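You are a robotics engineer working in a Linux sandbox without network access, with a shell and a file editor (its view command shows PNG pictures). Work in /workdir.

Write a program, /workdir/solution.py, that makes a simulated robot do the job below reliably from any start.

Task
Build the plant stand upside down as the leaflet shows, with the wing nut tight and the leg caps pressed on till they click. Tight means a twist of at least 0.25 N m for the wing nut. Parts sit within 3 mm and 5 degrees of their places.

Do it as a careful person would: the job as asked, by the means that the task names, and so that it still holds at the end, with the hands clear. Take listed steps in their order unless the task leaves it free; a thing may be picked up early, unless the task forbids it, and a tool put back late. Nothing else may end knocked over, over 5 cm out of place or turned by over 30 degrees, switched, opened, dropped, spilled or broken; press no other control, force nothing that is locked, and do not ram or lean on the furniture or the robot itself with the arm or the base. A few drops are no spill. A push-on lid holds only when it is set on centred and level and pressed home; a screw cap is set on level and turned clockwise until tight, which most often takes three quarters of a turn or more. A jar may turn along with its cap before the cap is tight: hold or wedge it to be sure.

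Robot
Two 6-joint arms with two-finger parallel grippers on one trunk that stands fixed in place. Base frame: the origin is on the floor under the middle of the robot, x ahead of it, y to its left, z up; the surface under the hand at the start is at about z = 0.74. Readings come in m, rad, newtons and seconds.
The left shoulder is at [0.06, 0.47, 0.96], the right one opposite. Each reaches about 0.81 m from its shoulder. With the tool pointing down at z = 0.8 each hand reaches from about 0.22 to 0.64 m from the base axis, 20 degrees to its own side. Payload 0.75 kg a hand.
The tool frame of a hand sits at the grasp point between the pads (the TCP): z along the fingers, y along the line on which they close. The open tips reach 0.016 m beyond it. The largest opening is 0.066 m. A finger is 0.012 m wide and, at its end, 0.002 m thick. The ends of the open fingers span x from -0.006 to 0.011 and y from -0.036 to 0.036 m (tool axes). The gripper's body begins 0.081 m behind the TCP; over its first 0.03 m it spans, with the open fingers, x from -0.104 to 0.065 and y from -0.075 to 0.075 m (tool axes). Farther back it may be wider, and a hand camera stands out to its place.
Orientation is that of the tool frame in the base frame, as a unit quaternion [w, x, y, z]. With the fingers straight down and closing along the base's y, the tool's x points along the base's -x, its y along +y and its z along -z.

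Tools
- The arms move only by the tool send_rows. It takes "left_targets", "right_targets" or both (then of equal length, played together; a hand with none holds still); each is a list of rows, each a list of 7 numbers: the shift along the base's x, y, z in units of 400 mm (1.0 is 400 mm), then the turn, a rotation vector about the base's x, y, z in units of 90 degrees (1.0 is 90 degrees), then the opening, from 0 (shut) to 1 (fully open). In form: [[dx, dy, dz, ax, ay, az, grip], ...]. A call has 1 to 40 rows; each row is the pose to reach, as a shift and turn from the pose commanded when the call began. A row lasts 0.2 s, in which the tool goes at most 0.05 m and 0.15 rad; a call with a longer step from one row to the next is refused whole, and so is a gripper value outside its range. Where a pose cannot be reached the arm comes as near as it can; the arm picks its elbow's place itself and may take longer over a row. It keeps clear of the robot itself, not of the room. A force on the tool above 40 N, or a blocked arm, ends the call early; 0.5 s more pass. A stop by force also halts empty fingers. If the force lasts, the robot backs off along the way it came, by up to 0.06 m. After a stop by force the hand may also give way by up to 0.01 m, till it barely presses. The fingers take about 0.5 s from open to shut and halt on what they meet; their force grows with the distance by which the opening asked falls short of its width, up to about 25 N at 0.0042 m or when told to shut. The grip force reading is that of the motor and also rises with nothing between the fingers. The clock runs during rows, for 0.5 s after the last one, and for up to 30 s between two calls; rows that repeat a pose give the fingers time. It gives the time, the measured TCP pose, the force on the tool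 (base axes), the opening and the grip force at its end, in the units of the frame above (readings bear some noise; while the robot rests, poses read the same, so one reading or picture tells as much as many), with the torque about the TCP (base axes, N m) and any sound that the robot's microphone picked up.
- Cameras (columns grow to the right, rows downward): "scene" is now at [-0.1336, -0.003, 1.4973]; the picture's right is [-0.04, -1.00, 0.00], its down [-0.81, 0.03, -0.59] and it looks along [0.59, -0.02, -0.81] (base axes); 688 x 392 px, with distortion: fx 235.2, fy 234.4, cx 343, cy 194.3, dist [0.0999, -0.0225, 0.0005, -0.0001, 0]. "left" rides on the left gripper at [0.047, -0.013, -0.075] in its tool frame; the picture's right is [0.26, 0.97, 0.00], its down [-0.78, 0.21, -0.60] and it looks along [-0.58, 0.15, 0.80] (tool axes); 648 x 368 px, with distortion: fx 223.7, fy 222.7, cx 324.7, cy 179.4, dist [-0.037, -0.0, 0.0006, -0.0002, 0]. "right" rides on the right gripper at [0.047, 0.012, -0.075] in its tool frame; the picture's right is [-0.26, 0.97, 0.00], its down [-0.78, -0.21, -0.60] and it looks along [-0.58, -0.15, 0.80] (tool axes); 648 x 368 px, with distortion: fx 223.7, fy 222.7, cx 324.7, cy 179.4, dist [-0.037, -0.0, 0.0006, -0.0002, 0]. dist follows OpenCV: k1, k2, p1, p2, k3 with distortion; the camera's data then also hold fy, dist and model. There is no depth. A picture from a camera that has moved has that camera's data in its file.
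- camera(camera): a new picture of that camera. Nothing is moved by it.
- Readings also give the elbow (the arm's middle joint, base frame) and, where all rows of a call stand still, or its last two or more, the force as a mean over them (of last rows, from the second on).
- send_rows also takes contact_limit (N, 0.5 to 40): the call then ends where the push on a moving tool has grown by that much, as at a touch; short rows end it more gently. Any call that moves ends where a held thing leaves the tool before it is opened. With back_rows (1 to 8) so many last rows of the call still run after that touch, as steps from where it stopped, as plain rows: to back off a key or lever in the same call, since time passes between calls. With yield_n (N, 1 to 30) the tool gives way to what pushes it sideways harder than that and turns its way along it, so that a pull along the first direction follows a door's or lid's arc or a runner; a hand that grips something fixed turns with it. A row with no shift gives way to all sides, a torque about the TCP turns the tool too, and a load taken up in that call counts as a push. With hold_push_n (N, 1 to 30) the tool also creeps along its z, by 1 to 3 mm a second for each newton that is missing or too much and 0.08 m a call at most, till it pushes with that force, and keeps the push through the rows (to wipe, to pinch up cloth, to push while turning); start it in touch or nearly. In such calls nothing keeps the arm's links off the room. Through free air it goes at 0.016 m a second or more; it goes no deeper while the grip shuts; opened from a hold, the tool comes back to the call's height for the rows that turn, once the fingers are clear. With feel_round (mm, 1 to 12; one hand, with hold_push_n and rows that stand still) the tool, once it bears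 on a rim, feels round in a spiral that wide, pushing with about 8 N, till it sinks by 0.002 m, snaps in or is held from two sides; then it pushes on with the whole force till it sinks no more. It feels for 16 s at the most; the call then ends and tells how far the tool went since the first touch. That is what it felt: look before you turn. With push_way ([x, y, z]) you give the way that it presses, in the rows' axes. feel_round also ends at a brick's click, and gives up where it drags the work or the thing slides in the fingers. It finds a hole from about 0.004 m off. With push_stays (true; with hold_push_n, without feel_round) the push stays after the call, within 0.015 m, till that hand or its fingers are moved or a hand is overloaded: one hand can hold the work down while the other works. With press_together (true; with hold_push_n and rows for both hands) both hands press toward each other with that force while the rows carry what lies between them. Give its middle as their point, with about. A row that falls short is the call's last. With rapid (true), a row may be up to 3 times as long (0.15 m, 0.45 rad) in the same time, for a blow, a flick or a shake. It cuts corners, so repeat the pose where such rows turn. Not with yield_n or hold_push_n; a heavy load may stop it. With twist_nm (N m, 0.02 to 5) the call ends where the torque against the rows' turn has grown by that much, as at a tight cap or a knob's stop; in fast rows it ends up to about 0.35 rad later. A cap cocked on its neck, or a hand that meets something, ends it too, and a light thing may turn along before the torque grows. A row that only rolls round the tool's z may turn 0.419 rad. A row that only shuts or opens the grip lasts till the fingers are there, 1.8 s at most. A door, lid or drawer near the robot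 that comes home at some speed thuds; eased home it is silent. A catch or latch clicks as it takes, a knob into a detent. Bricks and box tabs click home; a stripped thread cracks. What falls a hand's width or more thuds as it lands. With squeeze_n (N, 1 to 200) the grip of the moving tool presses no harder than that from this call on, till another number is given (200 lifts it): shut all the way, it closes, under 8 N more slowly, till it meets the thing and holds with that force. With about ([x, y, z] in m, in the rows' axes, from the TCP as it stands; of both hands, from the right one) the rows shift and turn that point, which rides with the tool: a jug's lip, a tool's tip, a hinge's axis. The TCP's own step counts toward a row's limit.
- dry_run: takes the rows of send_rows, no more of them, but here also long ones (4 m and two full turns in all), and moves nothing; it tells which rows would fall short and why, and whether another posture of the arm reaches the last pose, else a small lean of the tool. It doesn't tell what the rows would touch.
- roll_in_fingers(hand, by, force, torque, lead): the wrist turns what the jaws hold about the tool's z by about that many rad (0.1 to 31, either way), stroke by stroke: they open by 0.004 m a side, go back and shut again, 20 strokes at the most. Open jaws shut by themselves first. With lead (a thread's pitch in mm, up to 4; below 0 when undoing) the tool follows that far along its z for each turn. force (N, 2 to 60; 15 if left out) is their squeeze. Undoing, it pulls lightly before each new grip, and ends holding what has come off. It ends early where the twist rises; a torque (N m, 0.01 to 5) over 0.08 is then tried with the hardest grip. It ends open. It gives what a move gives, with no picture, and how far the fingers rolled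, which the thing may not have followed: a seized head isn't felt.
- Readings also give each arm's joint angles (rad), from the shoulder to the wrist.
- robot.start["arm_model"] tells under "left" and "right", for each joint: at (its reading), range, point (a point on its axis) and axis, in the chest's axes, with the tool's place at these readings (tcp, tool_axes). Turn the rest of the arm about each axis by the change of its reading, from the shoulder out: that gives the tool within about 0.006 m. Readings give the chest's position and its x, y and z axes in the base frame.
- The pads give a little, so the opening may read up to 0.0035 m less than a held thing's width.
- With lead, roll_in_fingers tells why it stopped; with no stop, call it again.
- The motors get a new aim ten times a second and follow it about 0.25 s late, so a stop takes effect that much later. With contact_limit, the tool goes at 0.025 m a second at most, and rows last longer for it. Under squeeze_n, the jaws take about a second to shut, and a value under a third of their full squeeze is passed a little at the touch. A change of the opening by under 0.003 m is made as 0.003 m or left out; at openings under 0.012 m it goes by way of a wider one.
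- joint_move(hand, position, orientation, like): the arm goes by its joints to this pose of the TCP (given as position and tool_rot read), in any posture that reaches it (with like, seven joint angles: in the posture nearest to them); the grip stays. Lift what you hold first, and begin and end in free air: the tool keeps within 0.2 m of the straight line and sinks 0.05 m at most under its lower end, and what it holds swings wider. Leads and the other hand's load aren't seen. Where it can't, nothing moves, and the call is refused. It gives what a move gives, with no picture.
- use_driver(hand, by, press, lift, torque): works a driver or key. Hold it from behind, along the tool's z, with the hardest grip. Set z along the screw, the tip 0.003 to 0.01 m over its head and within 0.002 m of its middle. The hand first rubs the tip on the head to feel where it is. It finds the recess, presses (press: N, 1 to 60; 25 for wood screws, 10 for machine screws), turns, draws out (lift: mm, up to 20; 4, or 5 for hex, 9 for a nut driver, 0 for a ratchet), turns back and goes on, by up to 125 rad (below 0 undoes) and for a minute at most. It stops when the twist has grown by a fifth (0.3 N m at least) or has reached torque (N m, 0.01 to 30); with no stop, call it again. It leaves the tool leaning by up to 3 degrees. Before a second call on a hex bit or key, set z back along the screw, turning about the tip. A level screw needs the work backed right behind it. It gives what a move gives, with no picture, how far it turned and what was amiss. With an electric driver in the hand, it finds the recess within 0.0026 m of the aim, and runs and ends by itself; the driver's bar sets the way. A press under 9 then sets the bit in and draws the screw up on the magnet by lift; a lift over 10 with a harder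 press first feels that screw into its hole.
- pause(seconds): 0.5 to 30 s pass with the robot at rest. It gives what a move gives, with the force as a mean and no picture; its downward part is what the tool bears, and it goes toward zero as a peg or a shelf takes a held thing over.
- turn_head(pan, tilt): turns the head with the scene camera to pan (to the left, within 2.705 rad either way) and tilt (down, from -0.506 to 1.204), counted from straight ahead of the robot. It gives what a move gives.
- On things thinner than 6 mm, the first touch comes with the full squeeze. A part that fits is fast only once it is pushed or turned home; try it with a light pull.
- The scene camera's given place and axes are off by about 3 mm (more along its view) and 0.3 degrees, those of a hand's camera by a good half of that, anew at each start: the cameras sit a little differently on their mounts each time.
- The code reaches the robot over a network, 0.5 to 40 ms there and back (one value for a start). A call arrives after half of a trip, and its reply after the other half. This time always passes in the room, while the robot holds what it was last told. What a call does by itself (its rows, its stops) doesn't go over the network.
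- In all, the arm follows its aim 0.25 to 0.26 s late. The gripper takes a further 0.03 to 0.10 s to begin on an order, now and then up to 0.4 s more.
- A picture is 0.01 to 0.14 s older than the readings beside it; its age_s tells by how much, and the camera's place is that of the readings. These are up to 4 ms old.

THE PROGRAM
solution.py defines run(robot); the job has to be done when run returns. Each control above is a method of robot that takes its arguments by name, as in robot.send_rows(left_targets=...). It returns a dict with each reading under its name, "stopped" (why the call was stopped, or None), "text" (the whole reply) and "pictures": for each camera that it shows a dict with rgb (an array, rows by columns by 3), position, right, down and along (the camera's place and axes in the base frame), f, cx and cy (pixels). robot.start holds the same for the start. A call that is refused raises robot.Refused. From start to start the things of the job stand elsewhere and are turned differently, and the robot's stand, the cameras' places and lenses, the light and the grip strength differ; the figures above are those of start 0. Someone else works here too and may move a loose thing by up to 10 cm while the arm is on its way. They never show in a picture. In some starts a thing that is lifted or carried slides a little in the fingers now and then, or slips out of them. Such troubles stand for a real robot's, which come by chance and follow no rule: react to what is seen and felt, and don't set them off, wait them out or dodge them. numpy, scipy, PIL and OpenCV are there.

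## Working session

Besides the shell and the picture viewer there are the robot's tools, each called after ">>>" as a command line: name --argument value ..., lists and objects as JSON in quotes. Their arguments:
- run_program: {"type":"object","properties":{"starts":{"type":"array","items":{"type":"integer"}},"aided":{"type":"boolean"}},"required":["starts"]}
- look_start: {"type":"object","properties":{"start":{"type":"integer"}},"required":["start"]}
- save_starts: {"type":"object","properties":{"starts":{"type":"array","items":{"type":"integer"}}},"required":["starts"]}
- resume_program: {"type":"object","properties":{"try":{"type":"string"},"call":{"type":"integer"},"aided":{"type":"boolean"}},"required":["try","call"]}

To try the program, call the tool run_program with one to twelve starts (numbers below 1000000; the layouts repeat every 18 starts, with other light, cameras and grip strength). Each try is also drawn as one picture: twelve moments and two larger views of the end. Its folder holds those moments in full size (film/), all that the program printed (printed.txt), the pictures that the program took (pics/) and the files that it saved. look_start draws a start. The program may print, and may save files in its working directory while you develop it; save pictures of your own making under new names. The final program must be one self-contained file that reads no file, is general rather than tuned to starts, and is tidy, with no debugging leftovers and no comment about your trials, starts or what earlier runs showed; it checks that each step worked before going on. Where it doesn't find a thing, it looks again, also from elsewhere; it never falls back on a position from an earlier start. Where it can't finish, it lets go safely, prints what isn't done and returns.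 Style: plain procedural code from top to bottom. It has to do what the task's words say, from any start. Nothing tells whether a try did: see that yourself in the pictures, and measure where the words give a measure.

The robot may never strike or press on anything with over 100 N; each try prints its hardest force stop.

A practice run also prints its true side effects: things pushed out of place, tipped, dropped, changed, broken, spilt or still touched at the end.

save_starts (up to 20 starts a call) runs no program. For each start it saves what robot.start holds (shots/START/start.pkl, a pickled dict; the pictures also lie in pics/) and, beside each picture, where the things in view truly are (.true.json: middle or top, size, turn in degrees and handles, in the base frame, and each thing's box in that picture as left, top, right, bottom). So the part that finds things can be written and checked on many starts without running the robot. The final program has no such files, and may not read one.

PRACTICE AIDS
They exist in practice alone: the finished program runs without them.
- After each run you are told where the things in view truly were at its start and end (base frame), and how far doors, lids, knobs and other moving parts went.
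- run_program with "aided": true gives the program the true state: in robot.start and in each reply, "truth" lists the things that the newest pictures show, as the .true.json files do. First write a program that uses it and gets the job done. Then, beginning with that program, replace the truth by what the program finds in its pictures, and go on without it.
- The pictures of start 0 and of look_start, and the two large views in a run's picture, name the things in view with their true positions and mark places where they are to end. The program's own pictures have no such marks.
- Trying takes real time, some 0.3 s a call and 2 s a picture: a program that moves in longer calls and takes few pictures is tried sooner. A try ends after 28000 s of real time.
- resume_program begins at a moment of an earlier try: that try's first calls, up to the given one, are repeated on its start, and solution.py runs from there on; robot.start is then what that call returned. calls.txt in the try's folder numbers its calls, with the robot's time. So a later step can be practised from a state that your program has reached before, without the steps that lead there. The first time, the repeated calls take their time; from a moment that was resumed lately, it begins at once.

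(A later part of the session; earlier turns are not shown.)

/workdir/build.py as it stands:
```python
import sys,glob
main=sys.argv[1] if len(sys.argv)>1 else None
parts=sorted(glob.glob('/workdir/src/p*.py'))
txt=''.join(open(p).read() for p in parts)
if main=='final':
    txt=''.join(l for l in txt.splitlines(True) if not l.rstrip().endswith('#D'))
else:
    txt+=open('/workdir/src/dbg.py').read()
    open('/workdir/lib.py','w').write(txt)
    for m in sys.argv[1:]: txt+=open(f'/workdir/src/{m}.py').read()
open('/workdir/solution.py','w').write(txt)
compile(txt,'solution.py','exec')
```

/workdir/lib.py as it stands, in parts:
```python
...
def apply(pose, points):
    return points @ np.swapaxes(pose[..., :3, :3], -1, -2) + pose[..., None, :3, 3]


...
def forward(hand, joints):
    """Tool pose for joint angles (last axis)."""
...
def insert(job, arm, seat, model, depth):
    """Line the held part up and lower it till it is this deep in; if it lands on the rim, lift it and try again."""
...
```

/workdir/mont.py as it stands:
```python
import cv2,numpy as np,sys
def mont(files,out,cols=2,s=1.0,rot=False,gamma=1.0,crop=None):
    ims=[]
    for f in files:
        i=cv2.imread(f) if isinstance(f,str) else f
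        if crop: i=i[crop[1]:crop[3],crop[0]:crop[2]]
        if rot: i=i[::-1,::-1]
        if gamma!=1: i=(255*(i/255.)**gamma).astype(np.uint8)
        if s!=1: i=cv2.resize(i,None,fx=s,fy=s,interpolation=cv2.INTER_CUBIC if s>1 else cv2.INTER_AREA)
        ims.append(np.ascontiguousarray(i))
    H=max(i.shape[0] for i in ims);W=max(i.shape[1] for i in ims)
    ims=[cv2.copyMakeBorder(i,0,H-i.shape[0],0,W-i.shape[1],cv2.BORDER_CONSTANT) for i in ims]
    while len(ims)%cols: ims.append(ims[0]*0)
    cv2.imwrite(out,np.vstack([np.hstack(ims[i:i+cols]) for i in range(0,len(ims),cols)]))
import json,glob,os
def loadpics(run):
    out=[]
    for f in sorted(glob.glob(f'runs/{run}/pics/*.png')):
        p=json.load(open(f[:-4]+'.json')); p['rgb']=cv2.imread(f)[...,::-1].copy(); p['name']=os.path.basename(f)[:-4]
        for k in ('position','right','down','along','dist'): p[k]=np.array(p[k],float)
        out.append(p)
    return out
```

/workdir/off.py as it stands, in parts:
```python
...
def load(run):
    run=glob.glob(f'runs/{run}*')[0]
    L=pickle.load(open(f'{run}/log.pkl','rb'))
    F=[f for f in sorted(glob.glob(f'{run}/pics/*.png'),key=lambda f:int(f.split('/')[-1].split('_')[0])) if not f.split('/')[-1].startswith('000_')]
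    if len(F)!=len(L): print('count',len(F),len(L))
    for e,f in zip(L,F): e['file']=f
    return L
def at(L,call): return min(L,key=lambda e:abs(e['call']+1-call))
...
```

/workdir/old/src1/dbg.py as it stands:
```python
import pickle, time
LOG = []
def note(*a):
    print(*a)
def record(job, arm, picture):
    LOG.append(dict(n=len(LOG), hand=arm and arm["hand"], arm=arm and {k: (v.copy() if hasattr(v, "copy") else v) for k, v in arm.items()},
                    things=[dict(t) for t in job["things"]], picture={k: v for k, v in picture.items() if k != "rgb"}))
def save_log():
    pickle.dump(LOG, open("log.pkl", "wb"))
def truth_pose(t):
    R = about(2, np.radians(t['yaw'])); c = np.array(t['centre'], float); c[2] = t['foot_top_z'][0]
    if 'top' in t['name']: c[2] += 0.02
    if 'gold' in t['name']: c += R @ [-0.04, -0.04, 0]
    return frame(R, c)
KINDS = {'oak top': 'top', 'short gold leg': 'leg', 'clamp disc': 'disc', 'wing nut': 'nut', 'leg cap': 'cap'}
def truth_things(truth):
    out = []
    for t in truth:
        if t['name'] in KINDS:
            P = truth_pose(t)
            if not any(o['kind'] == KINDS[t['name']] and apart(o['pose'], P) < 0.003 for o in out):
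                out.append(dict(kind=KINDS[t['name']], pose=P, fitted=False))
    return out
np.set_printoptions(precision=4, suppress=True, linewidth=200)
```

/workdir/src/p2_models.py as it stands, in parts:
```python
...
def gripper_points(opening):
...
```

```bash
cd /workdir && cat src/p6*.py src/p7*.py
```

```text
# ---------------------------------------------------------------- looking at known things

def hand_view(job, arm):
    picture = job["robot"].camera(camera=arm["hand"])["pictures"][arm["hand"]]
    view = make_view(picture, tool_pose(arm) @ arm["mount"])
    view["blind"] = finger_mask(view, arm["mount"], arm["opening"])
    record(job, arm, picture)  #D
    return view


def scene_view(job, clear=True):
    for hand in HANDS if clear else ():
        park(job, job[hand])
    picture = job["robot"].camera(camera="scene")["pictures"]["scene"]
    record(job, None, picture)  #D
    return make_view(picture)


def calibrate_mount(arm, picture):
    """Find where the camera sits on the gripper from the outlines of the fingers."""
    arm["lens"] = make_view(picture)
    fit = refine(arm["lens"], finger_model(arm["opening"]), inverse(CAMERA_MOUNT[arm["hand"]]),
                 trust(0.0015, 0.0015, 0.002, 0.003, 0.003, 0.003), spreads=(8, 6, 4, 2.5, 1.5, 1))
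    note("mount", round(fit["share"], 2))  #D
    if fit["share"] > 0.7:
        arm["mount"] = inverse(fit["pose"])
    return fit["share"] > 0.7


def neighbours(job, view, thing):
    """The other things, in the camera frame, as far as they can hide this one."""
    back, others = inverse(view["pose"]), []
    for other in job["things"]:
        holders = [job[hand] for hand in HANDS if job[hand]["load"] is other]
        pose = tool_pose(holders[0]) @ holders[0]["hold"] if holders else other["pose"]
        if other is not thing and pose is not None:
            others.append((other["model"]["solids"][other["kind"] == "top":], back @ pose))
    return others


def resting_prior(pose, slack):
    """A thing at rest may be shifted and turned, but its height and tilt are nearly known."""
    axes = np.kron(np.eye(2), pose[:3, :3])
    return axes.T @ trust(0.02, 0.02, 0.003 * slack, 0.012 * slack, 0.012 * slack, 0.2) @ axes


def fit_resting(job, view, thing, pose, slack=1.0, model=None):
    """Fit a thing that rests near this pose; the result is in the base frame."""
    fit = refine(view, model or thing["model"], inverse(view["pose"]) @ pose, resting_prior(pose, slack), neighbours(job, view, thing))
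    return dict(fit, pose=view["pose"] @ fit["pose"])


def convincing(fit):
    return fit["share"] > (0.58 if fit["count"] > 180 else 0.66) and fit["count"] >= 25


def merit(fit):
    return fit["share"] ** 2 * fit["count"]


def search_near(job, view, thing, pose, span, turn, slack=1.0):
    """The best fit within this distance and turn of a pose."""
    yaws = np.linspace(-turn, turn, 1 + 2 * int(np.ceil(turn / (0.04 if thing["kind"] == "top" else 0.1))))
    return max((fit_resting(job, view, thing, trial, slack) for trial in sweep(view, thing["model"], pose, span, yaws)[:3]), key=merit)


def viewpoints(job, arm, target, distance, lowest):
    """Tool poses within reach from which the camera sees the target past the fingers."""
    yaw, heading, lean = np.meshgrid(np.arange(16) * np.pi / 8, (-0.6, 0, 0.6), (0, 0.25, 0.5, 0.75, 1.0))
    outward = np.arctan2(*(target - SHOULDER[arm["hand"]])[1::-1]) + heading.ravel()
    axes = pointing_down(outward, lean.ravel()) @ about(2, yaw.ravel())
    poses = frame(axes, target - axes @ (arm["mount"][:3, 3] + distance * np.array([-0.26, 0, 0.966])))
    poses = poses[reachable(arm, poses, 0.08) & (poses[:, 2, 3] > lowest)]
    return poses[room(obstacles(job), poses, gripper_points(FULL_OPENING)) > 0.03] if len(poses) else poses


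def solve_offsets(arm, sightings, top_pose):
    """The joint offsets and the top's place that best explain the sightings, and the worst misfit."""
    def misfits(values):
        top = nudged(top_pose, np.r_[values[6:8], 0, 0, 0, values[8]])
        errors = []
        for joints, seen in sightings:
            read, true = forward(arm["hand"], joints + values[:6]), top @ inverse(seen) @ inverse(arm["mount"])
            errors += [(true[:3, 3] - read[:3, 3]) / 0.0015, difference(read, true)[3:] / 0.005]
        return np.concatenate(errors + [values / (0.01, 0.02, 0.02, 0.02, 0.03, 0.07, 0.006, 0.006, 0.012)])

    values = np.zeros(9)
    for _ in range(4):
        errors = misfits(values)
        slopes = np.array([misfits(values + step) - errors for step in 1e-5 * np.eye(9)]).T / 1e-5
        values = values - np.linalg.lstsq(slopes, errors, rcond=None)[0]
    return values[:6], nudged(top_pose, np.r_[values[6:8], 0, 0, 0, values[8]]), np.abs(misfits(values)).max()


def calibrate_arm(job, arm):
    """Look at the top from several postures and work out by how much the joints read wrong."""
    top, sightings = job["top"], []
    arm["offsets"], first_pose = np.zeros(6), top["pose"]
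    poses = np.concatenate([viewpoints(job, arm, top["pose"][:3, 3], distance, 0.9) for distance in (0.26, 0.32, 0.38)])
    joints = backward(arm["hand"], poses)
    scaled = joints * (2, 2, 1, 1, 1, 0.5)
    chosen = [(np.abs(joints[:, [3, 5]]).sum(1) - joints[:, 4] + job["chance"].random(len(poses))).argmin()]
    while len(chosen) < 5:
        chosen.append(np.linalg.norm(scaled[:, None] - scaled[chosen], axis=2).min(1).argmax())
    for k in chosen[:1] + sorted(chosen[1:], key=lambda k: joints[k, 5]):
        if not reachable(arm, poses[k]):
            continue
        travel(job, arm, poses[k])
        view = hand_view(job, arm)
        fit = search_near(job, view, top, top["pose"], 0.045, 0.16, slack=6)
        note("  calib", fit["count"], round(fit["share"], 2), end=" ")  #D
        if convincing(fit):
            sightings.append((arm["joints"], inverse(view["pose"]) @ fit["pose"]))
            arm["offsets"], top["pose"], misfit = solve_offsets(arm, sightings, first_pose)
            note(round(misfit, 1), mm(arm["offsets"]))  #D
    if len(sightings) < 3 or misfit > 6:
        arm["offsets"], top["pose"] = np.zeros(6), None
        raise Setback("the top is not where it was")
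    arm["calibrated"] = True


# ---------------------------------------------------------------- finding things anywhere on the table
# Pictures are laid out on a ground grid. Patches of the right colour are tried with the models.

CELL = 0.004
GROUND = np.stack(np.meshgrid(np.arange(0.12, 1.0, CELL), np.arange(-0.72, 0.72, CELL), [TABLE], indexing="ij"), -1)[:, :, 0]
GREEN, GREY, WARM = range(3)
TINTS = np.array([(0, 0), (0.22, 0.2), (0.38, -0.25)])
PATCHES = dict(top=(WARM, 0.16, 0.02), leg=(WARM, 0.06, 0.003), disc=(GREY, 0.06, 0.003), cap=(GREY, 0.02, 0.01), nut=(GREY, 0.02, 0.008))


def ground_pixels(view, height):
    """The pixel of each grid cell at this height, and whether the picture shows it."""
    points = apply(inverse(view["pose"]), GROUND.reshape(-1, 3) + UP * height)
    shown = in_sight(view, points, [([box_solid(TRUNK[0][0])], inverse(view["pose"]))])
    shown &= np.hypot(points[:, 0], points[:, 1]) < 1.8 * points[:, 2]
    pixels = np.where(shown[:, None], np.rint(project(view, points)), 0).astype(int).reshape(GROUND.shape[:2] + (2,))
    return (pixels[..., 1], pixels[..., 0]), shown.reshape(GROUND.shape[:2])


def colours(view):
    """Each pixel as green, grey or warm, judged against the table's own tint."""
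    if "colours" not in view:
        light = np.log(cv2.GaussianBlur(view["image"], (0, 0), 0.7) + 6)
        tint = light[..., [0, 2]] - light[..., 1:2]
        pixels, shown = ground_pixels(view, 0)
        table = tint[pixels][shown & (GROUND[..., 0] < 0.8) & (tint[pixels].max(2) < -0.06)]
        tint -= np.median(table, 0) if len(table) > 100 else (-0.2, -0.22)
        view["colours"] = np.linalg.norm(tint[:, :, None] - TINTS, axis=3).argmin(2)
    return view["colours"]


def silhouettes(view, things):
    """The pixels that these things cover."""
    back = inverse(view["pose"])
    corners = [apply(back @ thing["pose"], box_corners(np.add(box, (-0.003, 0.003) * 3)))
               for thing in things if thing["pose"] is not None for box in thing["model"]["boxes"]]
    return cv2.dilate(outline_mask(view, [box for box in corners if box[:, 2].min() > 0.02]), np.ones((3, 3), np.uint8)) > 0


def find_table(job, view):
    """The outline of the green table top, as far as it is seen."""
    pixels, shown = ground_pixels(view, 0)
    green = cv2.morphologyEx((shown & (colours(view)[pixels] == GREEN)).astype(np.uint8), cv2.MORPH_OPEN, np.ones((9, 9), np.uint8))
    _, labels, stats, _ = cv2.connectedComponentsWithStats(green)
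    cells = GROUND[labels == 1 + stats[1:, cv2.CC_STAT_AREA].argmax()][:, :2]
    job["table"] = prism(cv2.convexHull(cells.astype(np.float32))[:, 0], 0, 1)[:-2]


def inside_table(job, points):
    """How far points lie within the table's outline."""
    return (job["table"][:, 3] - points[..., :2] @ job["table"][:, :2].T).min(-1)


def find_fixtures(job, view):
    """The white leaflet and what else stands at the back, as stepped boxes that lean back like the leaflet."""
    pixels, shown = ground_pixels(view, 0)
    colour, light, within = colours(view)[pixels], view["image"][pixels].mean(2), shown & (inside_table(job, GROUND) > 0.02)
    white = (colour == GREY) & (light > 1.5 * np.median(light[within & (colour == GREEN)])) & within
    white = cv2.morphologyEx(white.astype(np.uint8), cv2.MORPH_CLOSE, np.ones((11, 11), np.uint8))
    other = cv2.morphologyEx(white | (within & (colour != GREEN) & (GROUND[..., 0] > 0.74)), cv2.MORPH_OPEN, np.ones((13, 7), np.uint8))
    for outline in cv2.findContours(other, cv2.RETR_EXTERNAL, cv2.CHAIN_APPROX_SIMPLE)[0]:
        cv2.fillConvexPoly(other, cv2.convexHull(outline), 1)
    job["fixtures"] = []
    for column in range(0, GROUND.shape[1] - 10, 10):
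        cells = GROUND[:, column:column + 10][other[:, column:column + 10] > 0]
        if len(cells):
            front, left, right = cells[:, 0].min(), cells[:, 1].min() - 0.01, cells[:, 1].max() + 0.01
            job["fixtures"].append(([(front + 0.018 * k, 1.1, left, right, TABLE, TABLE + 0.068 * (k + 1)) for k in range(4)], np.eye(4)))


def support_height(job, point):
    top = job["top"]["pose"]
    on_top = top is not None and np.abs(place_of(inverse(top), point)[:2]).max() < TOP_HALF
    return TABLE + TOP_THICK * on_top


def patches(job, view, kind):
    """The middles of the patches that have this kind's colour and size and belong to nothing known.
    To a grey thing, the top and the plates of the legs on it are just ground."""
    colour, size, height = PATCHES[kind]
    ground = 0.004 if colour == GREY else -1
    known = [dict(job["top"], model=dict(boxes=[box for box in job["top"]["model"]["boxes"] if box[5] > ground]))] + job["things"][1:]
    pixels, shown = ground_pixels(view, height)
    within = np.maximum(inside_table(job, GROUND), inside_table(job, GROUND + (0.1, 0, 0))) > 0.01
    cover = ((colours(view) == colour) & ~silhouettes(view, known))[pixels] & shown
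    cells = int(size / CELL) | 1
    score = cv2.GaussianBlur(cv2.blur(cover.astype(np.float32), (cells, cells)), (0, 0), cells / 5)
    if size > 0.04:
        score -= 0.7 * cv2.blur(cover.astype(np.float32), (3 * cells, 3 * cells))
    else:
        score -= 1.4 * cv2.blur((cover | ~shown).astype(np.float32), (17, 17))
    score *= within & (GROUND[..., 0] < 0.76)
    found = []
    while len(found) < 8 and score.max() > 0.2:
        point = GROUND.reshape(-1, 3)[score.argmax()] + UP * height
        score[np.linalg.norm(GROUND - point, axis=2) < max(size, 0.026)] = 0
        eye = view["pose"][:3, 3]
        raised = point + (eye - point) * TOP_THICK / (eye - point)[2]
        if clearance(job["fixtures"] + [TRUNK], point[None, None])[0] > 0:
            found.append(raised if support_height(job, raised) > TABLE else point)
    return found


def lowest_of(thing, pose):
    return apply(pose, thing["model"]["edges"][:, :3])[:, 2].min()


def fit_patch(job, view, thing, point):
    """The best fit to a patch. A thing that has fallen can lie in several ways, and lean on something too."""
    model, kind = thing["model"], thing["kind"]
    floor = TABLE + TOP_THICK if kind == "top" else support_height(job, point)
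    fits = []
    for rest in RESTS[kind] if thing["dropped"] else RESTS[kind][:1]:
        pose = shifted(rest, np.r_[(point - place_of(rest, model["middle"]))[:2], floor])
        for slack in (1, 5) if thing["dropped"] else (1,):
            fit = search_near(job, view, thing, pose, 0.03 if kind in ("top", "leg") else 0.014, np.pi if tilt_of(rest) > 0.01 else model["period"] / 2, slack)
            fits.append((merit(fit) * (1 if slack == 1 else 0.85 * (lowest_of(thing, fit["pose"]) > floor - 0.003)), fit))
    return max(fits, key=lambda entry: entry[0])[1]


def at_height(thing, pose, height, eye):
    """A pose slid along the line of sight from the eye till it has this height."""
    ray = place_of(pose, thing["model"]["middle"]) - eye
    return shifted(pose, ray * (height - pose[2, 3]) / ray[2])


def at_rest(job, thing, pose, eye=None):
    """A fitted pose, set exactly on its support if it nearly is."""
    floor = TABLE + TOP_THICK if thing["kind"] == "top" else support_height(job, place_of(pose, thing["model"]["middle"]))
    if thing["kind"] == "top" or (tilt_of(pose) < 0.05 and pose[2, 3] < floor + 0.007):
        return levelled(pose if eye is None else at_height(thing, pose, floor, eye), floor)
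    gap = lowest_of(thing, pose) - floor
    return pose if eye is None or gap > 0.004 else at_height(thing, pose, pose[2, 3] - gap, eye)


def stands_out(job, view, thing, pose):
    """Whether a small thing lies on the table, with its green all round, or on the stand."""
    inner = outline_mask(view, [apply(inverse(view["pose"]) @ pose, box_corners(box)) for box in thing["model"]["boxes"]])
    ring = cv2.dilate(inner, np.ones((13, 13), np.uint8)) > cv2.dilate(inner, np.ones((5, 5), np.uint8))
    lowest, colour = lowest_of(thing, pose), colours(view)[ring & ~view["blind"]]
    if support_height(job, place_of(pose, thing["model"]["middle"])) > TABLE:
        return lowest < TABLE + TOP_THICK + 0.025 and (colour != GREY).sum() > 0.45 * ring.sum()
    return lowest < TABLE + 0.01 and (colour != GREY).sum() > 0.7 * ring.sum() and (colour == GREEN).sum() > 0.4 * ring.sum()


def find_things(job, view, kinds, farthest=np.inf):
    """Look in one picture for the things of these kinds whose places are not known."""
    for kind in kinds:
        missing = [thing for thing in job["things"] if thing["kind"] == kind and thing["pose"] is None]
        for point in patches(job, view, kind) if missing else ():
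            if not missing or np.linalg.norm(point - view["pose"][:3, 3]) > farthest:
                continue
            thing = min(missing, key=lambda thing: np.linalg.norm(thing["last place"] - point))
            fit = fit_patch(job, view, thing, point)
            pose = at_rest(job, thing, fit["pose"], view["pose"][:3, 3])
            note("   patch", kind, point.round(3), fit["count"], round(fit["share"], 2), stands_out(job, view, thing, pose)) if VERBOSE else 0  #D
            if not convincing(fit) or clearance(obstacles(job, missing), place_of(pose, thing["model"]["middle"])[None, None])[0] < 0:
                continue
            if kind not in ("cap", "nut") or stands_out(job, view, thing, pose):
                note("  found", kind, pose[:3, 3].round(3), round(np.degrees(yaw_of(pose))), "tilt", round(tilt_of(pose), 2), fit["count"], round(fit["share"], 2))  #D
                thing["pose"], missing = pose, [other for other in missing if other is not thing]


def well_seen(job, view, places):
    """Which places the picture shows from near by and with a margin all round."""
    points = apply(inverse(view["pose"]), (places[:, None] + round_edge(0, 0, 0.01, 0.022, 4)[:, :3]).reshape(-1, 3))
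    seen = in_sight(view, points, neighbours(job, view, None)) & (np.linalg.norm(points, axis=1) < 0.42)
    return seen.reshape(-1, 4).all(1)


def look_toward(job, arm, target, distance, places, worth):
    """Take a picture toward the target, from where it shows most of the places that are worth seeing."""
    poses = np.concatenate([viewpoints(job, arm, target, distance + more, TABLE + 0.06) for more in (0, 0.06)])
    if len(poses) == 0:
        return None
    rays = target - place_of(poses, arm["mount"][:3, 3])
    slant = np.hypot(rays[:, 0], rays[:, 1]) / -rays[:, 2]
    effort = np.abs(backward(arm["hand"], poses) - true_joints(arm)) @ (0.3, 0.3, 0.3, 0.1, 0.1, 0.05)
    poses = poses[np.argsort(effort + slant + job["chance"].random(len(poses)))[:20]]
    lens = dict(arm["lens"], blind=finger_mask(arm["lens"], arm["mount"], arm["opening"]))
    travel(job, arm, max(poses, key=lambda pose: worth @ well_seen(job, dict(lens, pose=pose @ arm["mount"]), places)))
    return hand_view(job, arm)


def nearer_arm(job, place):
    return job["left" if place[1] > 0 else "right"]


def find_missing(job, kinds):
    """Find the things of these kinds: round where they were last, then farther and farther off."""
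    def missing():
        return [thing for thing in job["things"] if thing["kind"] in kinds and thing["pose"] is None]

    places = GROUND[::6, ::6].reshape(-1, 3)
    places = places[(np.maximum(inside_table(job, places), inside_table(job, places + (0.04, 0, 0))) > 0) & (places[:, 0] < 0.74)]
    places = places[clearance(job["fixtures"] + [TRUNK], places[:, None]) > 0.01]
    places[:, 2], unseen = [support_height(job, place) for place in places], np.ones(len(places))
    for look in range(16):
        if look == 2 and any(thing["kind"] in ("top", "leg", "disc") for thing in missing()):
            find_things(job, scene_view(job), ("top", "leg", "disc"))
        if not missing():
            return
        spread = 0.08 if missing()[0]["seen before"] else 0.6
        worth = unseen / (1 + (np.linalg.norm(places - missing()[0]["last place"], axis=1) / spread) ** 2) ** 2
        distances = np.linalg.norm(places[:, None] - places, axis=2)
        target = places[((distances < spread / 5 + 0.02) @ worth * np.sqrt(unseen)).argmax()]
        view = look_toward(job, nearer_arm(job, target), target, 0.2 if missing()[0]["seen before"] else 0.28, places, worth)
        unseen[np.linalg.norm(places - target, axis=1) < 0.05] *= 0.5
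        if view:
            find_things(job, view, list(PATCHES), 0.45)
            unseen[well_seen(job, view, places)] *= 0.15
    if missing():
        raise Setback("the %s is not to be seen" % missing()[0]["kind"])


def lose(thing):
    """Forget a thing's pose. Till a big thing is found again, the arms keep off all that is round its last place."""
    place = np.r_[place_of(thing["pose"], thing["model"]["middle"])[:2], TABLE]
    half, height = np.max(thing["model"]["boxes"], 0)[[1, 5]] + (0.05, thing["pose"][2, 3] - TABLE)
    zone = [([centred_box(half, half, -0.1, min(height, 0.15))], upright(*place))] if thing["kind"] in ("top", "leg") else []
    thing.update({"last place": place, "seen before": True, "pose": None, "zone": zone})


def fit_again(job, view, thing, model=None):
    """The best fit near a thing's known pose. A cap's bevel makes it seem larger or smaller than it is."""
    pose, eye = thing["pose"], view["pose"][:3, 3]
    fit = fit_resting(job, view, thing, pose, model=model)
    if thing["kind"] == "cap":
        fit = max([fit] + [fit_resting(job, view, thing, at_height(thing, pose, pose[2, 3] - less, eye), 2) for less in (0.003, 0.007)], key=merit)
        fit["pose"] = at_height(thing, fit["pose"], np.clip(fit["pose"][2, 3], pose[2, 3] - 0.001, pose[2, 3] + 0.003), eye)
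    if fit["share"] < 0.8:
        fit = max([fit] + [fit_resting(job, view, thing, shifted(fit["pose"], shift), model=model)
                           for shift in 0.003 * np.vstack([np.eye(3), -np.eye(3)])], key=merit)
    if fit["share"] < 0.75:
        fit = max(fit, search_near(job, view, thing, pose, 0.02, 0.3), key=merit)
    return fit


def see_again(job, view, thing, model=None):
    """The pose of a known thing as this picture shows it. If it has moved, the plan is void."""
    fit = fit_again(job, view, thing, model)
    note("  see", thing["kind"], fit["count"], round(fit["share"], 2), mm(difference(thing["pose"], fit["pose"]))) if not convincing(fit) or VERBOSE else 0  #D
    if fit["share"] > 0.75 and fit["count"] < 25:
        raise Setback("too little of the %s is in sight" % thing["kind"])
    if not convincing(fit) and not (thing["kind"] == "cap" and fit["share"] > 0.5 and bare_share(job, view, thing, fit["pose"]) < 0.1):
        lose(thing)
        find_things(job, view, [thing["kind"]])
        raise Setback("the %s is not where it was" % thing["kind"])
    thing["pose"] = at_rest(job, thing, fit["pose"])
    return fit["pose"]


def bare_share(job, view, thing, pose):
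    """How much of the place where a thing should be shows the bare table."""
    radius, height = dict(top=(0.1, 0), leg=(0.024, 0.003), disc=(0.028, 0.003), cap=(0.005, CAP_HEIGHT), nut=(0.002, 0.008))[thing["kind"]]
    points = apply(inverse(view["pose"]) @ pose, round_edge(*thing["model"]["middle"][:2], height, radius, 16)[:, :3])
    pixels = project(view, points[in_sight(view, points, neighbours(job, view, thing))]).astype(int)
    return (colours(view)[pixels[:, 1], pixels[:, 0]] == GREEN).sum() / max(12, len(pixels))


def watch(job, view, farthest=0.3):
    """Notice if someone has moved a loose thing. Small things are judged from near by only."""
    for thing in job["things"]:
        if thing["pose"] is None or any(job[hand]["load"] is thing for hand in HANDS) or tilt_of(thing["pose"]) > 0.1:
            continue
        distance = np.linalg.norm(thing["pose"][:3, 3] - view["pose"][:3, 3])
        if (distance < farthest or thing["kind"] not in ("cap", "nut")) and bare_share(job, view, thing, thing["pose"]) > 0.35:
            fit = fit_again(job, view, thing)
            note("  watch", thing["kind"], round(bare_share(job, view, thing, thing["pose"]), 2), round(distance, 2), fit["count"], round(fit["share"], 2), mm(difference(thing["pose"], fit["pose"])[:3]), "call", job["calls"])  #D
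            if fit["share"] < 0.55 and bare_share(job, view, thing, fit["pose"]) > 0.3:
                lose(thing)
                find_things(job, view, [thing["kind"]])
                raise Setback("the %s has been moved" % thing["kind"])
```

```bash
cd /workdir && cat src/p1*.py | sed -n 60,158p; grep -n "BODY_POINTS" -B3 -A14 src/p2*.py | head -80; cat src/xdrop.py src/xplan.py src/dbg.py; cat off.py
```

```text
    return frame(pose[..., :3, :3], pose[..., :3, 3] + shift)


def nudged(pose, step):
    """The pose after a shift and a turn (six numbers) in its own axes."""
    return pose @ frame(rotation(step[3:]), step[:3])


def difference(pose, other):
    """The shift and turn, in the pose's own axes, that lead to the other pose."""
    change = inverse(pose) @ other
    return np.r_[change[:3, 3], rotation_vector(change[:3, :3])]


def yaw_of(pose):
    return np.arctan2(pose[1, 0] - pose[0, 1], pose[0, 0] + pose[1, 1])


def tilt_of(pose):
    return np.arccos(np.clip(pose[2, 2], -1, 1))


def levelled(pose, height):
    return upright(pose[0, 3], pose[1, 3], height, yaw_of(pose))


def place_of(pose, point):
    return (pose[..., :3, :3] @ np.asarray(point, float)[..., None])[..., 0] + pose[..., :3, 3]


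def turned(pose, yaw, point):
    """The pose after a turn about the vertical through one of its points."""
    pivot = place_of(pose, point)
    return shifted(upright(0, 0, 0, yaw) @ shifted(pose, -pivot), pivot)


def apart(pose, other):
    return np.linalg.norm(pose[:2, 3] - other[:2, 3])


def wrapped(angle, period=2 * np.pi):
    return (angle + period / 2) % period - period / 2


def pointing_down(yaw, pitch=0.0):
    """Tool axes with the fingers down, then pitched so that they point toward the yaw."""
    return about(2, yaw) @ about(1, -np.asarray(pitch)) @ np.diag([-1.0, 1.0, -1.0])


# ---------------------------------------------------------------- arm kinematics

SHOULDER = {"left": np.array([0.06, 0.47, 0.96]), "right": np.array([0.06, -0.47, 0.96])}
JOINT_SIGNS = {"left": np.array([-1, 1, 1, -1, 1, -1]), "right": np.ones(6)}
UPPER_ARM, ELBOW_BEND = np.hypot(0.3, 0.05955), np.arctan2(0.05955, 0.3)
FOREARM, HAND_LENGTH = 0.3, 0.1997
JOINT_LOW = np.array([-2.2, -1.2, 0.55, -2.6, 0.2, -2.98])
JOINT_HIGH = np.array([2.2, 1.19, 2.9, 2.6, 2.15, 2.98])


def forward(hand, joints):
    """Tool pose for joint angles (last axis)."""
    q = np.moveaxis(joints, -1, 0)
    waist = about(2, q[0])
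    fore = waist @ about(1, q[1] + q[2])
    axes = fore @ about(2, q[3]) @ about(1, q[4]) @ about(2, q[5])
    wrist = SHOULDER[hand] + UPPER_ARM * (waist @ about(1, q[1] + ELBOW_BEND))[..., 2] + FOREARM * fore[..., 2]
    return frame(axes, wrist + HAND_LENGTH * axes[..., 2])


def wrist_of(pose):
    return pose[..., :3, 3] - HAND_LENGTH * pose[..., :3, 2]


def backward(hand, pose):
    """Joint angles for a tool pose, elbow up; a pose too far away gives the stretched arm."""
    wrist = wrist_of(pose) - SHOULDER[hand]
    span = np.clip(np.linalg.norm(wrist, axis=-1), 0.05, UPPER_ARM + FOREARM - 1e-3)
    waist = np.arctan2(wrist[..., 1], wrist[..., 0])
    slope = np.arctan2(np.hypot(wrist[..., 0], wrist[..., 1]), wrist[..., 2])
    upper = slope - np.arccos((UPPER_ARM ** 2 + span ** 2 - FOREARM ** 2) / (2 * UPPER_ARM * span))
    fore = slope + np.arccos((FOREARM ** 2 + span ** 2 - UPPER_ARM ** 2) / (2 * FOREARM * span))
    rest = np.swapaxes(about(2, waist) @ about(1, fore), -1, -2) @ pose[..., :3, :3]
    return np.stack([waist, upper - ELBOW_BEND, fore - upper + ELBOW_BEND,
                     np.arctan2(rest[..., 1, 2], rest[..., 0, 2]),
                     np.arccos(np.clip(rest[..., 2, 2], -1, 1)),
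                     np.arctan2(rest[..., 2, 1], -rest[..., 2, 0])], -1)


def reachable(arm, poses, spare=0.0):
    """Whether the joints can take these tool poses with some radians to spare."""
    readings = backward(arm["hand"], poses) - arm["offsets"]
    return np.all((readings > JOINT_LOW + spare) & (readings < JOINT_HIGH - spare), axis=-1)


def varied(joints):
    """The joint angles, followed by six copies with one joint turned by 0.1 mrad."""
    return joints[..., None, :] + np.vstack([np.zeros(6), 1e-4 * np.eye(6)])


184-FINGER_KNUCKLE = np.array([(0.0201 + 0.0078 * np.cos(a), y, -0.0493 + 0.0078 * np.sin(a))
185-                           for a in np.radians(np.arange(0, 360, 30)) for y in (0.004, 0.0262)]
186-                          + [(-0.0276, 0.0069, -0.0669), (0.013, 0.0272, -0.0779)])
187:BODY_POINTS = np.vstack([box_points((-0.05, 0.065, -0.075, 0.075, -0.13, -0.081), (0.013, 0.013, 0.025)),
188-                         box_points((-0.104, -0.06, -0.03, 0.03, -0.13, -0.081), (0.013, 0.013, 0.025)),
189-                         box_points((-0.035, 0.035, -0.035, 0.035, -0.23, -0.16), 0.035)])
190-
191-
192-def both_fingers(points, opening):
193-    one = np.array(points) + (0, opening / 2, 0)
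194-    return one, one * (1, -1, 1)
195-
196-
197-def finger_model(opening):
198-    corners = [(0.0185, 0.02, -0.0302), (0.0092, 0, 0.016), (-0.0012, 0, 0.0159), (-0.0206, 0.0051, -0.04)]
199-    edges = [straight_edge(a, b, 0.002) for finger in both_fingers(corners, opening) for a, b in zip(finger, finger[1:])]
200-    return make_model(edges, [], [])
201-
--
205-    root = np.array([(-0.028, 0.007, -0.06), (-0.028, 0.03, -0.06), (0.028, 0.004, -0.06), (0.028, 0.03, -0.06)])
206-    finger = np.vstack([end + share * (root - end) for share in np.linspace(0, 1, 8)])
207-    finger = np.vstack([finger] + [finger[13::4] + share * (finger[15::4] - finger[13::4]) for share in (0.25, 0.5, 0.75)])
208:    return np.vstack(both_fingers(finger, opening) + (BODY_POINTS,))
209-
210-

def drop(job, kind, where, height, tilt):
    thing = min(loose(job, kind), key=lambda t: np.linalg.norm(t["pose"][:2, 3] - where))
    arm = arms_for(job, thing)[0]
    costs = pick_costs(job, arm, thing, GRASPS[kind])
    pick(job, arm, thing, GRASPS[kind][costs.argmin()])
    rng = job["chance"]
    for k in range(3000):
        goal = frame(pointing_down(rng.uniform(-3.14, 3.14), rng.uniform(0.7, 1) * tilt * rng.choice([-1, 1])), (*where, TABLE + height))
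        if reachable(arm, goal, 0.1) and room(obstacles(job, [thing]), goal[None], gripper_points(0.05))[0] > 0.012:
            break
    else:
        note("no drop pose"); goal = tool_pose(arm)
    travel(job, arm, goal)
    note("DROP", kind, where, height)
    look_below(job, arm)


def run(robot):
    NOTES[0] = open("notes.txt", "w")
    name, st = pickle.load(open(STATE, "rb"))
    job = revive(robot, st)
    try:
        for k, (drops, step) in enumerate(PLAN):
            for d in drops:
                try:
                    drop(job, *d)
                except Setback as e:
                    note("DROP FAILED", e)
            trouble = attempt(job, step)
            if trouble:
                print("Stopped", trouble); break
        else:
            print("built")
        attempt(job, withdraw)
    finally:
        save_log(); print(len(TROUBLES), "setbacks")

STATE = "/workdir/runs/022_start82/state_0543.pkl"
PLAN = [([("cap", (0.42, 0.3), 0.13, 0.7), ("cap", (0.33, 0.21), 0.15, 0.7)], fit_cap), ([], fit_cap),
        ([("cap", (0.42, -0.3), 0.13, 0.7), ("cap", (0.40, -0.03), 0.15, 0.5)], fit_cap), ([], fit_cap)]
import pickle, time
LOG, LAGS, VERBOSE = [], [], False
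TROUBLES, NOTES = [], [None]
def note(*a, **k):
    print(*a, **k, file=NOTES[0], flush=True)
def keep_state(job, step):
    if NOTES[0]:
        st = {k: v for k, v in job.items() if k != "robot"}
        st["things"] = [light(t) for t in job["things"]]; st["top"] = None
        for h in HANDS:
            a = job[h]
            st[h] = dict(a, lens={k: v for k, v in a["lens"].items() if k in ("focal", "centre", "dist")}, load=next((i for i, t in enumerate(job["things"]) if t is a["load"]), None))
        pickle.dump((step.__name__, st), open("state_%04d.pkl" % job["calls"], "wb"))
def revive(robot, st):
    job = dict(st, robot=robot)
    job["things"] = [dict(t, model=MODELS[t["kind"]]) for t in st["things"]]; job["top"] = job["things"][0]
    for kind, seat in job["built"]: job["top"]["model"] = joined_model(job["top"]["model"], placed_model(MODELS[kind], seat))
    for h in HANDS:
        job[h] = dict({"bumps": []}, **st[h]); job[h].update(load=None if st[h]["load"] is None else job["things"][st[h]["load"]], lens=dict(st[h]["lens"], blind=np.zeros((368, 648), bool)))
    return job
def mm(x): return (np.array(x)*1000).round(1)
def light(t): return {k: v for k, v in t.items() if k != "model"}
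def record(job, arm, picture):
    a = arm and {k: (light(v) if k == "load" and v else v) for k, v in arm.items() if k != "lens"}
    LOG.append(dict(n=len(LOG), call=job.get("calls"), hand=arm and arm["hand"], arm=a, things=[light(t) for t in job["things"]], built=list(job.get("built", [])),
                    table=job.get("table"), fixtures=job["fixtures"], picture={k: v for k, v in picture.items() if k != "rgb"}))
    job["calls"] = job.get("calls", -1) + 1
def save_log():
    pickle.dump(LOG, open("log.pkl", "wb")); pickle.dump(LAGS, open("lags.pkl", "wb"))
def truth_pose(t):
    R = about(2, np.radians(t['yaw'])); c = np.array(t['centre'], float); c[2] = t['foot_top_z'][0]
    if 'top' in t['name']: c[2] += 0.02
    if 'gold' in t['name']: c += R @ [-0.04, -0.04, 0]
    return frame(R, c)
KINDS = {'oak top': 'top', 'short gold leg': 'leg', 'clamp disc': 'disc', 'wing nut': 'nut', 'leg cap': 'cap'}
def truth_things(truth):
    out = []
    for t in truth:
        if t['name'] in KINDS:
            P = truth_pose(t)
            if not any(o['kind'] == KINDS[t['name']] and apart(o['pose'], P) < 0.003 for o in out):
                out.append(dict(kind=KINDS[t['name']], pose=P, model=MODELS[KINDS[t['name']]]))
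    return out
np.set_printoptions(precision=4, suppress=True, linewidth=200)
from lib import *
from mont import mont, loadpics
import glob, json
def load(run):
    run=glob.glob(f'runs/{run}*')[0]
    L=pickle.load(open(f'{run}/log.pkl','rb'))
    F=[f for f in sorted(glob.glob(f'{run}/pics/*.png'),key=lambda f:int(f.split('/')[-1].split('_')[0])) if not f.split('/')[-1].startswith('000_')]
    if len(F)!=len(L): print('count',len(F),len(L))
    for e,f in zip(L,F): e['file']=f
    return L
def at(L,call): return min(L,key=lambda e:abs(e['call']+1-call))
def restore(e):
    p=dict(e['picture']); p['rgb']=cv2.imread(e['file'])[...,::-1].copy()
    things=[dict(t,model=MODELS[t['kind']]) for t in e['things']]
    job=dict(things=things,fixtures=e['fixtures'],table=e['table'],built=e['built'],left=dict(load=None),right=dict(load=None),top=things[0])
    for kind,seat in e['built']: job['top']['model']=joined_model(job['top']['model'],placed_model(MODELS[kind],seat))
    if e['arm'] is None:
        v=make_view(p); v['rgb']=p['rgb']; return job,None,v
    arm=dict(e['arm']); job[arm['hand']]=arm
    if arm['load']: arm['load']=min([t for t in things if t['kind']==arm['load']['kind'] and t['pose'] is not None],key=lambda t:np.abs(t['pose']-arm['load']['pose']).sum())
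    v=make_view(p,tool_pose(arm)@arm['mount']); v['blind']=finger_mask(v,arm['mount'],arm['opening']); v['rgb']=p['rgb']; arm['lens']=make_view(p)
    return job,arm,v
def draw(v,items,s=2,gamma=0.7):
    im=cv2.resize((255*(v['rgb'][...,::-1]/255.)**gamma).astype(np.uint8),None,fx=s,fy=s,interpolation=cv2.INTER_CUBIC)
    for model,pose,others in items:
        P,uv,n=visible_edges(v,model,pose,others)
        if len(P)==0: continue
        o,st=nearest_edges(v,uv,n,1)
        for p,a,b in zip(uv,o,st):
            cv2.circle(im,(int((p[0]+.5)*s*16-8),int((p[1]+.5)*s*16-8)),14,(0,255,0) if abs(a)<1 and b>0.06 else (0,0,255),-1,cv2.LINE_AA,4)
    return im
def show(e,s=2,gamma=0.7,fit=True):
    """all known things as fitted"""
    job,arm,v=restore(e); back=inverse(v['pose']); items=[]
    for t in job['things']:
        if arm and arm['load'] is t:
            f=refine(v,t['model'],inverse(arm['mount'])@arm['hold'],trust(.003,.003,.003,.05,.05,.03))
            items.append((t['model'],f['pose'] if fit else inverse(arm['mount'])@arm['hold'],()))
        elif t['pose'] is not None:
            items.append((t['model'],back@(fit_resting(job,v,t,t['pose'])['pose'] if fit else t['pose']),neighbours(job,v,t)))
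    im=draw(v,items,s,gamma); cv2.putText(im,str(e['call']+1),(5,20),0,0.7,(0,255,255),2); return im
```

```bash
cd /workdir && tail -60 runs/024_start82/notes.txt | cut -c1-220; ls runs/024_start82 | head -30
```

```text
  sink 0:17.1 3:17.2 6:17.1
  in [-0.4  0.  17.6  7.1  0.4 -5.7]
  aligned 4 [-0.2  0.9 -0.3  3.1  4.1 -3.7] call 857
  sink 0:17.7 3:17.8 6:17.7
  hold cap 40 0.87 [ -0.5  -2.3   1.1 -56.6  -1.1   2.9]
  in [  0.8  -1.1  18.6 -56.2  -0.   -5.1]
  aligned 1 [  0.6   0.1   0.4  -7.4 -11.5   6.5] call 867
  sink 0:18.4 3:18.3 6:17.7
  in [ -1.2   1.3  18.  -17.2   7.7 -21.5]
SETBACK the cap does not go on call 871
== fit_cap call 871 t 16
 took right cap [ 0.314 -0.126  0.74 ] lean 0.0 op 0.0221 [-0.2 -0.6  0. ] call 884
 took right cap [ 0.313 -0.127  0.74 ] lean 0.0 op 0.0182 [ 0.7 -0.2  0.5] call 893
  felt [22.1 18.2]
 relocate right cap to [ 0.307 -0.193  0.751]
 took right cap [ 0.305 -0.132  0.752] lean 0.01 op 0.0221 [ 0.  -0.3  0.1] call 904
  hold cap 44 0.79 [  -0.1  -12.8    0.7 -324.5   -4.9   -1.7]
 tip right cap 1.59 to [ 0.317 -0.188  0.741]
 took right cap [ 0.306 -0.194  0.751] lean 0.7 op 0.0221 [ 0.6 -0.3  0.5] call 921
  hold cap 37 0.97 [  -0.1  -11.7  -10.4 -320.3   -4.3    3.1]
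 took right cap [ 0.326 -0.19   0.74 ] lean 0.0 op 0.0218 [-0.9  0.2 -0.3] call 938
 took right cap [ 0.326 -0.19   0.74 ] lean 0.0 op 0.0218 [ 0.1 -0.8 -0.1] call 947
  felt [21.8 21.8]
  mouth 23.7 [56.5 57.8 58.2 58.3]
 tip right cap 3.14 to [ 0.325 -0.192  0.754]
TEXT right hand out of reach, approached as far as the arm can: row 4 (row 4: the arm would meet the robot's body; short by 0.007 m and 0.0 rad)
short [-0.0305  0.0735 -0.0059 -0.0804 -0.0756  0.0572]
SETBACK the right arm fell short of its goal call 957
== fit_cap call 957 t 23
 tip right cap 3.13 to [ 0.325 -0.192  0.754]
TEXT right hand out of reach, approached as far as the arm can: row 3 (row 3: the arm would meet the robot's body; short by 0.01 m and 0.0 rad)
short [-0.0284  0.0868 -0.0178 -0.0837 -0.0522  0.0658]
SETBACK the right arm fell short of its goal call 961
== fit_cap call 961 t 24
 tip right cap 3.14 to [ 0.325 -0.193  0.754]
TEXT right hand out of reach, approached as far as the arm can: row 4 (row 4: the arm would meet the robot's body; short by 0.01 m and 0.0 rad)
short [-0.0355  0.0852 -0.0055 -0.1099 -0.0784  0.0927]
SETBACK the right arm fell short of its goal call 965
== fit_cap call 965 t 25
 tip right cap 3.16 to [ 0.325 -0.192  0.754]
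TEXT right hand out of reach, approached as far as the arm can: row 3 (row 3: the arm would meet the robot's body; short by 0.008 m and 0.0 rad)
short [-0.0351  0.0797 -0.0189 -0.047  -0.0635  0.0301]
SETBACK the right arm fell short of its goal call 969
== fit_cap call 969 t 25
 tip right cap 3.15 to [ 0.325 -0.192  0.754]
TEXT right hand out of reach, approached as far as the arm can: row 4 (row 4: the arm would meet the robot's body; short by 0.009 m and 0.0 rad)
short [-0.0369  0.0778 -0.0041 -0.0896 -0.0816  0.0625]
SETBACK the right arm fell short of its goal call 973
== fit_cap call 973 t 26
 tip right cap 3.15 to [ 0.324 -0.194  0.754]
TEXT right hand out of reach, approached as far as the arm can: row 3 (row 3: the arm would meet the robot's body; short by 0.007 m and 0.0 rad)
short [-0.0342  0.0811 -0.0168 -0.0666 -0.0618  0.0609]
SETBACK the right arm fell short of its goal call 977
== fit_cap call 977 t 26
 tip right cap 3.14 to [ 0.325 -0.193  0.754]
TEXT right hand out of reach, approached as far as the arm can: row 4 (row 4: the arm would meet the robot's body; short by 0.009 m and 0.0 rad)
short [-0.0345  0.0795 -0.0055 -0.0898 -0.0802  0.0743]
SETBACK the right arm fell short of its goal call 981
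== withdraw call 981 t 27
tight way right -0.09
calls.txt
film
film.png
lags.pkl
log.pkl
notes.txt
pics
printed.txt
solution.py
state_0567.pkl
state_0656.pkl
state_0713.pkl
state_0774.pkl
state_0801.pkl
state_0871.pkl
state_0957.pkl
state_0961.pkl
state_0965.pkl
state_0969.pkl
state_0973.pkl
state_0977.pkl
state_0981.pkl
```

```bash
cd /workdir && python build.py xrun && cat > v/body.py <<'E'
import sys; sys.path.insert(0,'/workdir')
from off import *
L=load('024_start82')
for c in (955,959,963):
    e=at(L,c); a=e['arm']; print(e['call'], a['joints'], forward('right',a['joints'])[:3,3], forward('right',a['joints'])[:3,:3])
E
python v/body.py; grep -n "95[4-8]" runs/024_start82/calls.txt | cut -c1-300 | head; grep -l "robot's body" runs/*/notes.txt | while read f; do echo $f $(grep -c "robot's body" $f); done
```

```text
954 [ 1.0725  0.3555  2.1241 -0.6959  0.6611 -1.276 ] [ 0.3046 -0.1849  0.8017] [[ 0.8867 -0.2319  0.4   ]
 [-0.2145 -0.9727 -0.0883]
 [ 0.4096 -0.0075 -0.9123]]
958 [ 1.079   0.3526  2.1255 -0.7031  0.6579 -1.274 ] [ 0.3035 -0.1827  0.8028] [[ 0.8873 -0.2205  0.4051]
 [-0.2054 -0.9753 -0.081 ]
 [ 0.413  -0.0113 -0.9107]]
962 [ 1.0819  0.3527  2.1291 -0.709   0.6612 -1.264 ] [ 0.3026 -0.184   0.8023] [[ 0.8856 -0.2233  0.4072]
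 [-0.2063 -0.9747 -0.0858]
 [ 0.4161 -0.0081 -0.9093]]
483:483 958.0 s send_rows
484:484 958.0 s camera
954:954 1817.6 s send_rows
955:955 1817.6 s camera
956:956 1819.0 s send_rows
957:957 1819.7 s joint_move
958:958 1822.5 s send_rows
runs/021_start77/notes.txt 4
runs/022_start77/notes.txt 3
runs/024_start82/notes.txt 7
```

```bash
cd /workdir && grep -n "robot's body" -B3 -A3 runs/022_start77/notes.txt runs/021_start77/notes.txt | cut -c1-230 | head -60; cat > v/body.py <<'E'
import sys; sys.path.insert(0,'/workdir')
from off import *
import glob
# nearest approach to the trunk among all recorded picture poses
rows=[]
for run in sorted(glob.glob('runs/02[0-4]_*')):
    try: L=pickle.load(open(run+'/log.pkl','rb'))
    except Exception as e: continue
    for e in L:
        a=e['arm']
        if a is None: continue
        P=apply(forward(a['hand'],a['joints']),gripper_points(0.06))
        P=P[P[:,2]<0.99]
        if len(P): 
            k=P[:,0].argmin(); rows.append((P[k,0],P[k,1],P[k,2],run,e['call']))
rows.sort()
for r in rows[:40]: print(np.round(r[:3],3),r[3],r[4])
E
python v/body.py
```

```text
runs/022_start77/notes.txt-118-  sink 0:14.0 0:11.1 0:8.4 0:5.4 0:2.3 0:1.4 3:1.1 6:0.9
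runs/022_start77/notes.txt-119- inspect disc 106 0.82 [   -0.      0.4     1.1    -3.7    -5.  -1542.4] call 496
runs/022_start77/notes.txt-120-== fit_nut call 496 t 36
runs/022_start77/notes.txt:121:TEXT left hand out of reach, approached as far as the arm can: row 1 (row 1: the arm would meet the robot's body; short by 0.004 m and 0.017 rad)
runs/022_start77/notes.txt:122:TEXT left hand out of reach, approached as far as the arm can: row 1 (row 1: the arm would meet the robot's body; short by 0.004 m and 0.017 rad)
runs/022_start77/notes.txt:123:TEXT left hand out of reach, approached as far as the arm can: row 1 (row 1: the arm would meet the robot's body; short by 0.005 m and 0.017 rad)
runs/022_start77/notes.txt-124- took left nut [0.249 0.462 0.74 ] lean 0.01 op 0.0178 [-0.7 -3.6 -1.7] call 506
runs/022_start77/notes.txt-125- bring left nut cost 0.67 torque 5.4 r 0.538
runs/022_start77/notes.txt-126-  hold nut 28 0.85 [  0.7  -0.2  -3.8   1.9   0.5 -11.8]
--
runs/021_start77/notes.txt-110-  sink 0:19.2 3:17.5 0:14.8 0:10.5 0:7.1 0:2.9 0:0.5
runs/021_start77/notes.txt-111- inspect disc 109 0.82 [    0.     -1.      0.4     7.6    -3.2 -1576.9] call 365
runs/021_start77/notes.txt-112-== fit_nut call 365 t 21
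runs/021_start77/notes.txt:113:TEXT left hand out of reach, approached as far as the arm can: row 2 (row 2: the arm would meet the robot's body; short by 0.004 m and 0.0 rad)
runs/021_start77/notes.txt:114:TEXT left hand out of reach, approached as far as the arm can: row 2 (row 2: the arm would meet the robot's body; short by 0.003 m and 0.0 rad)
runs/021_start77/notes.txt:115:TEXT left hand out of reach, approached as far as the arm can: row 2 (row 2: the arm would meet the robot's body; short by 0.004 m and 0.0 rad)
runs/021_start77/notes.txt:116:TEXT left hand out of reach, approached as far as the arm can: row 2 (row 2: the arm would meet the robot's body; short by 0.004 m and 0.017 rad)
runs/021_start77/notes.txt-117- took left nut [0.25  0.462 0.74 ] lean 0.02 op 0.0178 [ 0.9  3.9 -2.1] call 375
runs/021_start77/notes.txt-118-  hold nut 62 0.53 [  11.2    4.7  -12.6  -10.6 -299.5   46. ]
runs/021_start77/notes.txt-119- bring left nut cost 0.67 torque 5.0 r 0.542
[ 0.092 -0.041  0.99 ] runs/022_start78 25
[0.099 0.054 0.989] runs/021_start78 16
[0.111 0.055 0.989] runs/021_start85 18
[0.116 0.123 0.99 ] runs/022_start78 18
[0.123 0.049 0.953] runs/022_start77 264
[0.123 0.156 0.99 ] runs/020_start59 16
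[0.136 0.05  0.973] runs/022_start77 258
[ 0.141 -0.014  0.989] runs/020_start60 25
[ 0.141 -0.12   0.976] runs/021_start72 10
[0.146 0.228 0.988] runs/021_start88 12
[ 0.148 -0.302  0.989] runs/021_start72 31
[0.148 0.05  0.987] runs/022_start77 251
[0.148 0.078 0.989] runs/021_start80 468
[0.149 0.228 0.988] runs/021_start80 13
[0.15  0.228 0.988] runs/022_start80 13
[ 0.15  -0.302  0.982] runs/022_start72 30
[ 0.151 -0.172  0.99 ] runs/021_start88 28
[ 0.151 -0.323  0.971] runs/020_start58 29
[ 0.151 -0.181  0.877] runs/024_start82 962
[0.151 0.221 0.92 ] runs/021_start80 132
[ 0.151 -0.133  0.979] runs/022_start73 25
[ 0.151 -0.133  0.979] runs/021_start73 25
[ 0.151 -0.18   0.878] runs/024_start82 970
[ 0.152 -0.182  0.878] runs/024_start82 966
[ 0.152 -0.18   0.878] runs/024_start82 978
[ 0.152 -0.184  0.878] runs/024_start82 974
[ 0.152 -0.18   0.878] runs/024_start82 958
[0.153 0.203 0.985] runs/020_start69 13
[0.153 0.222 0.921] runs/022_start80 172
[0.153 0.244 0.99 ] runs/020_start59 13
[0.153 0.299 0.968] runs/022_start78 108
[ 0.153 -0.18   0.877] runs/024_start82 954
[ 0.153 -0.245  0.989] runs/020_start54 30
[0.154 0.05  0.977] runs/020_start66 10
[ 0.155 -0.208  0.985] runs/021_start82 34
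[0.155 0.542 0.982] runs/020_start59 62
[0.155 0.245 0.988] runs/022_start77 13
[ 0.155 -0.069  0.977] runs/022_start75 25
[ 0.156 -0.068  0.976] runs/021_start75 25
[ 0.157 -0.069  0.977] runs/020_start57 25
```

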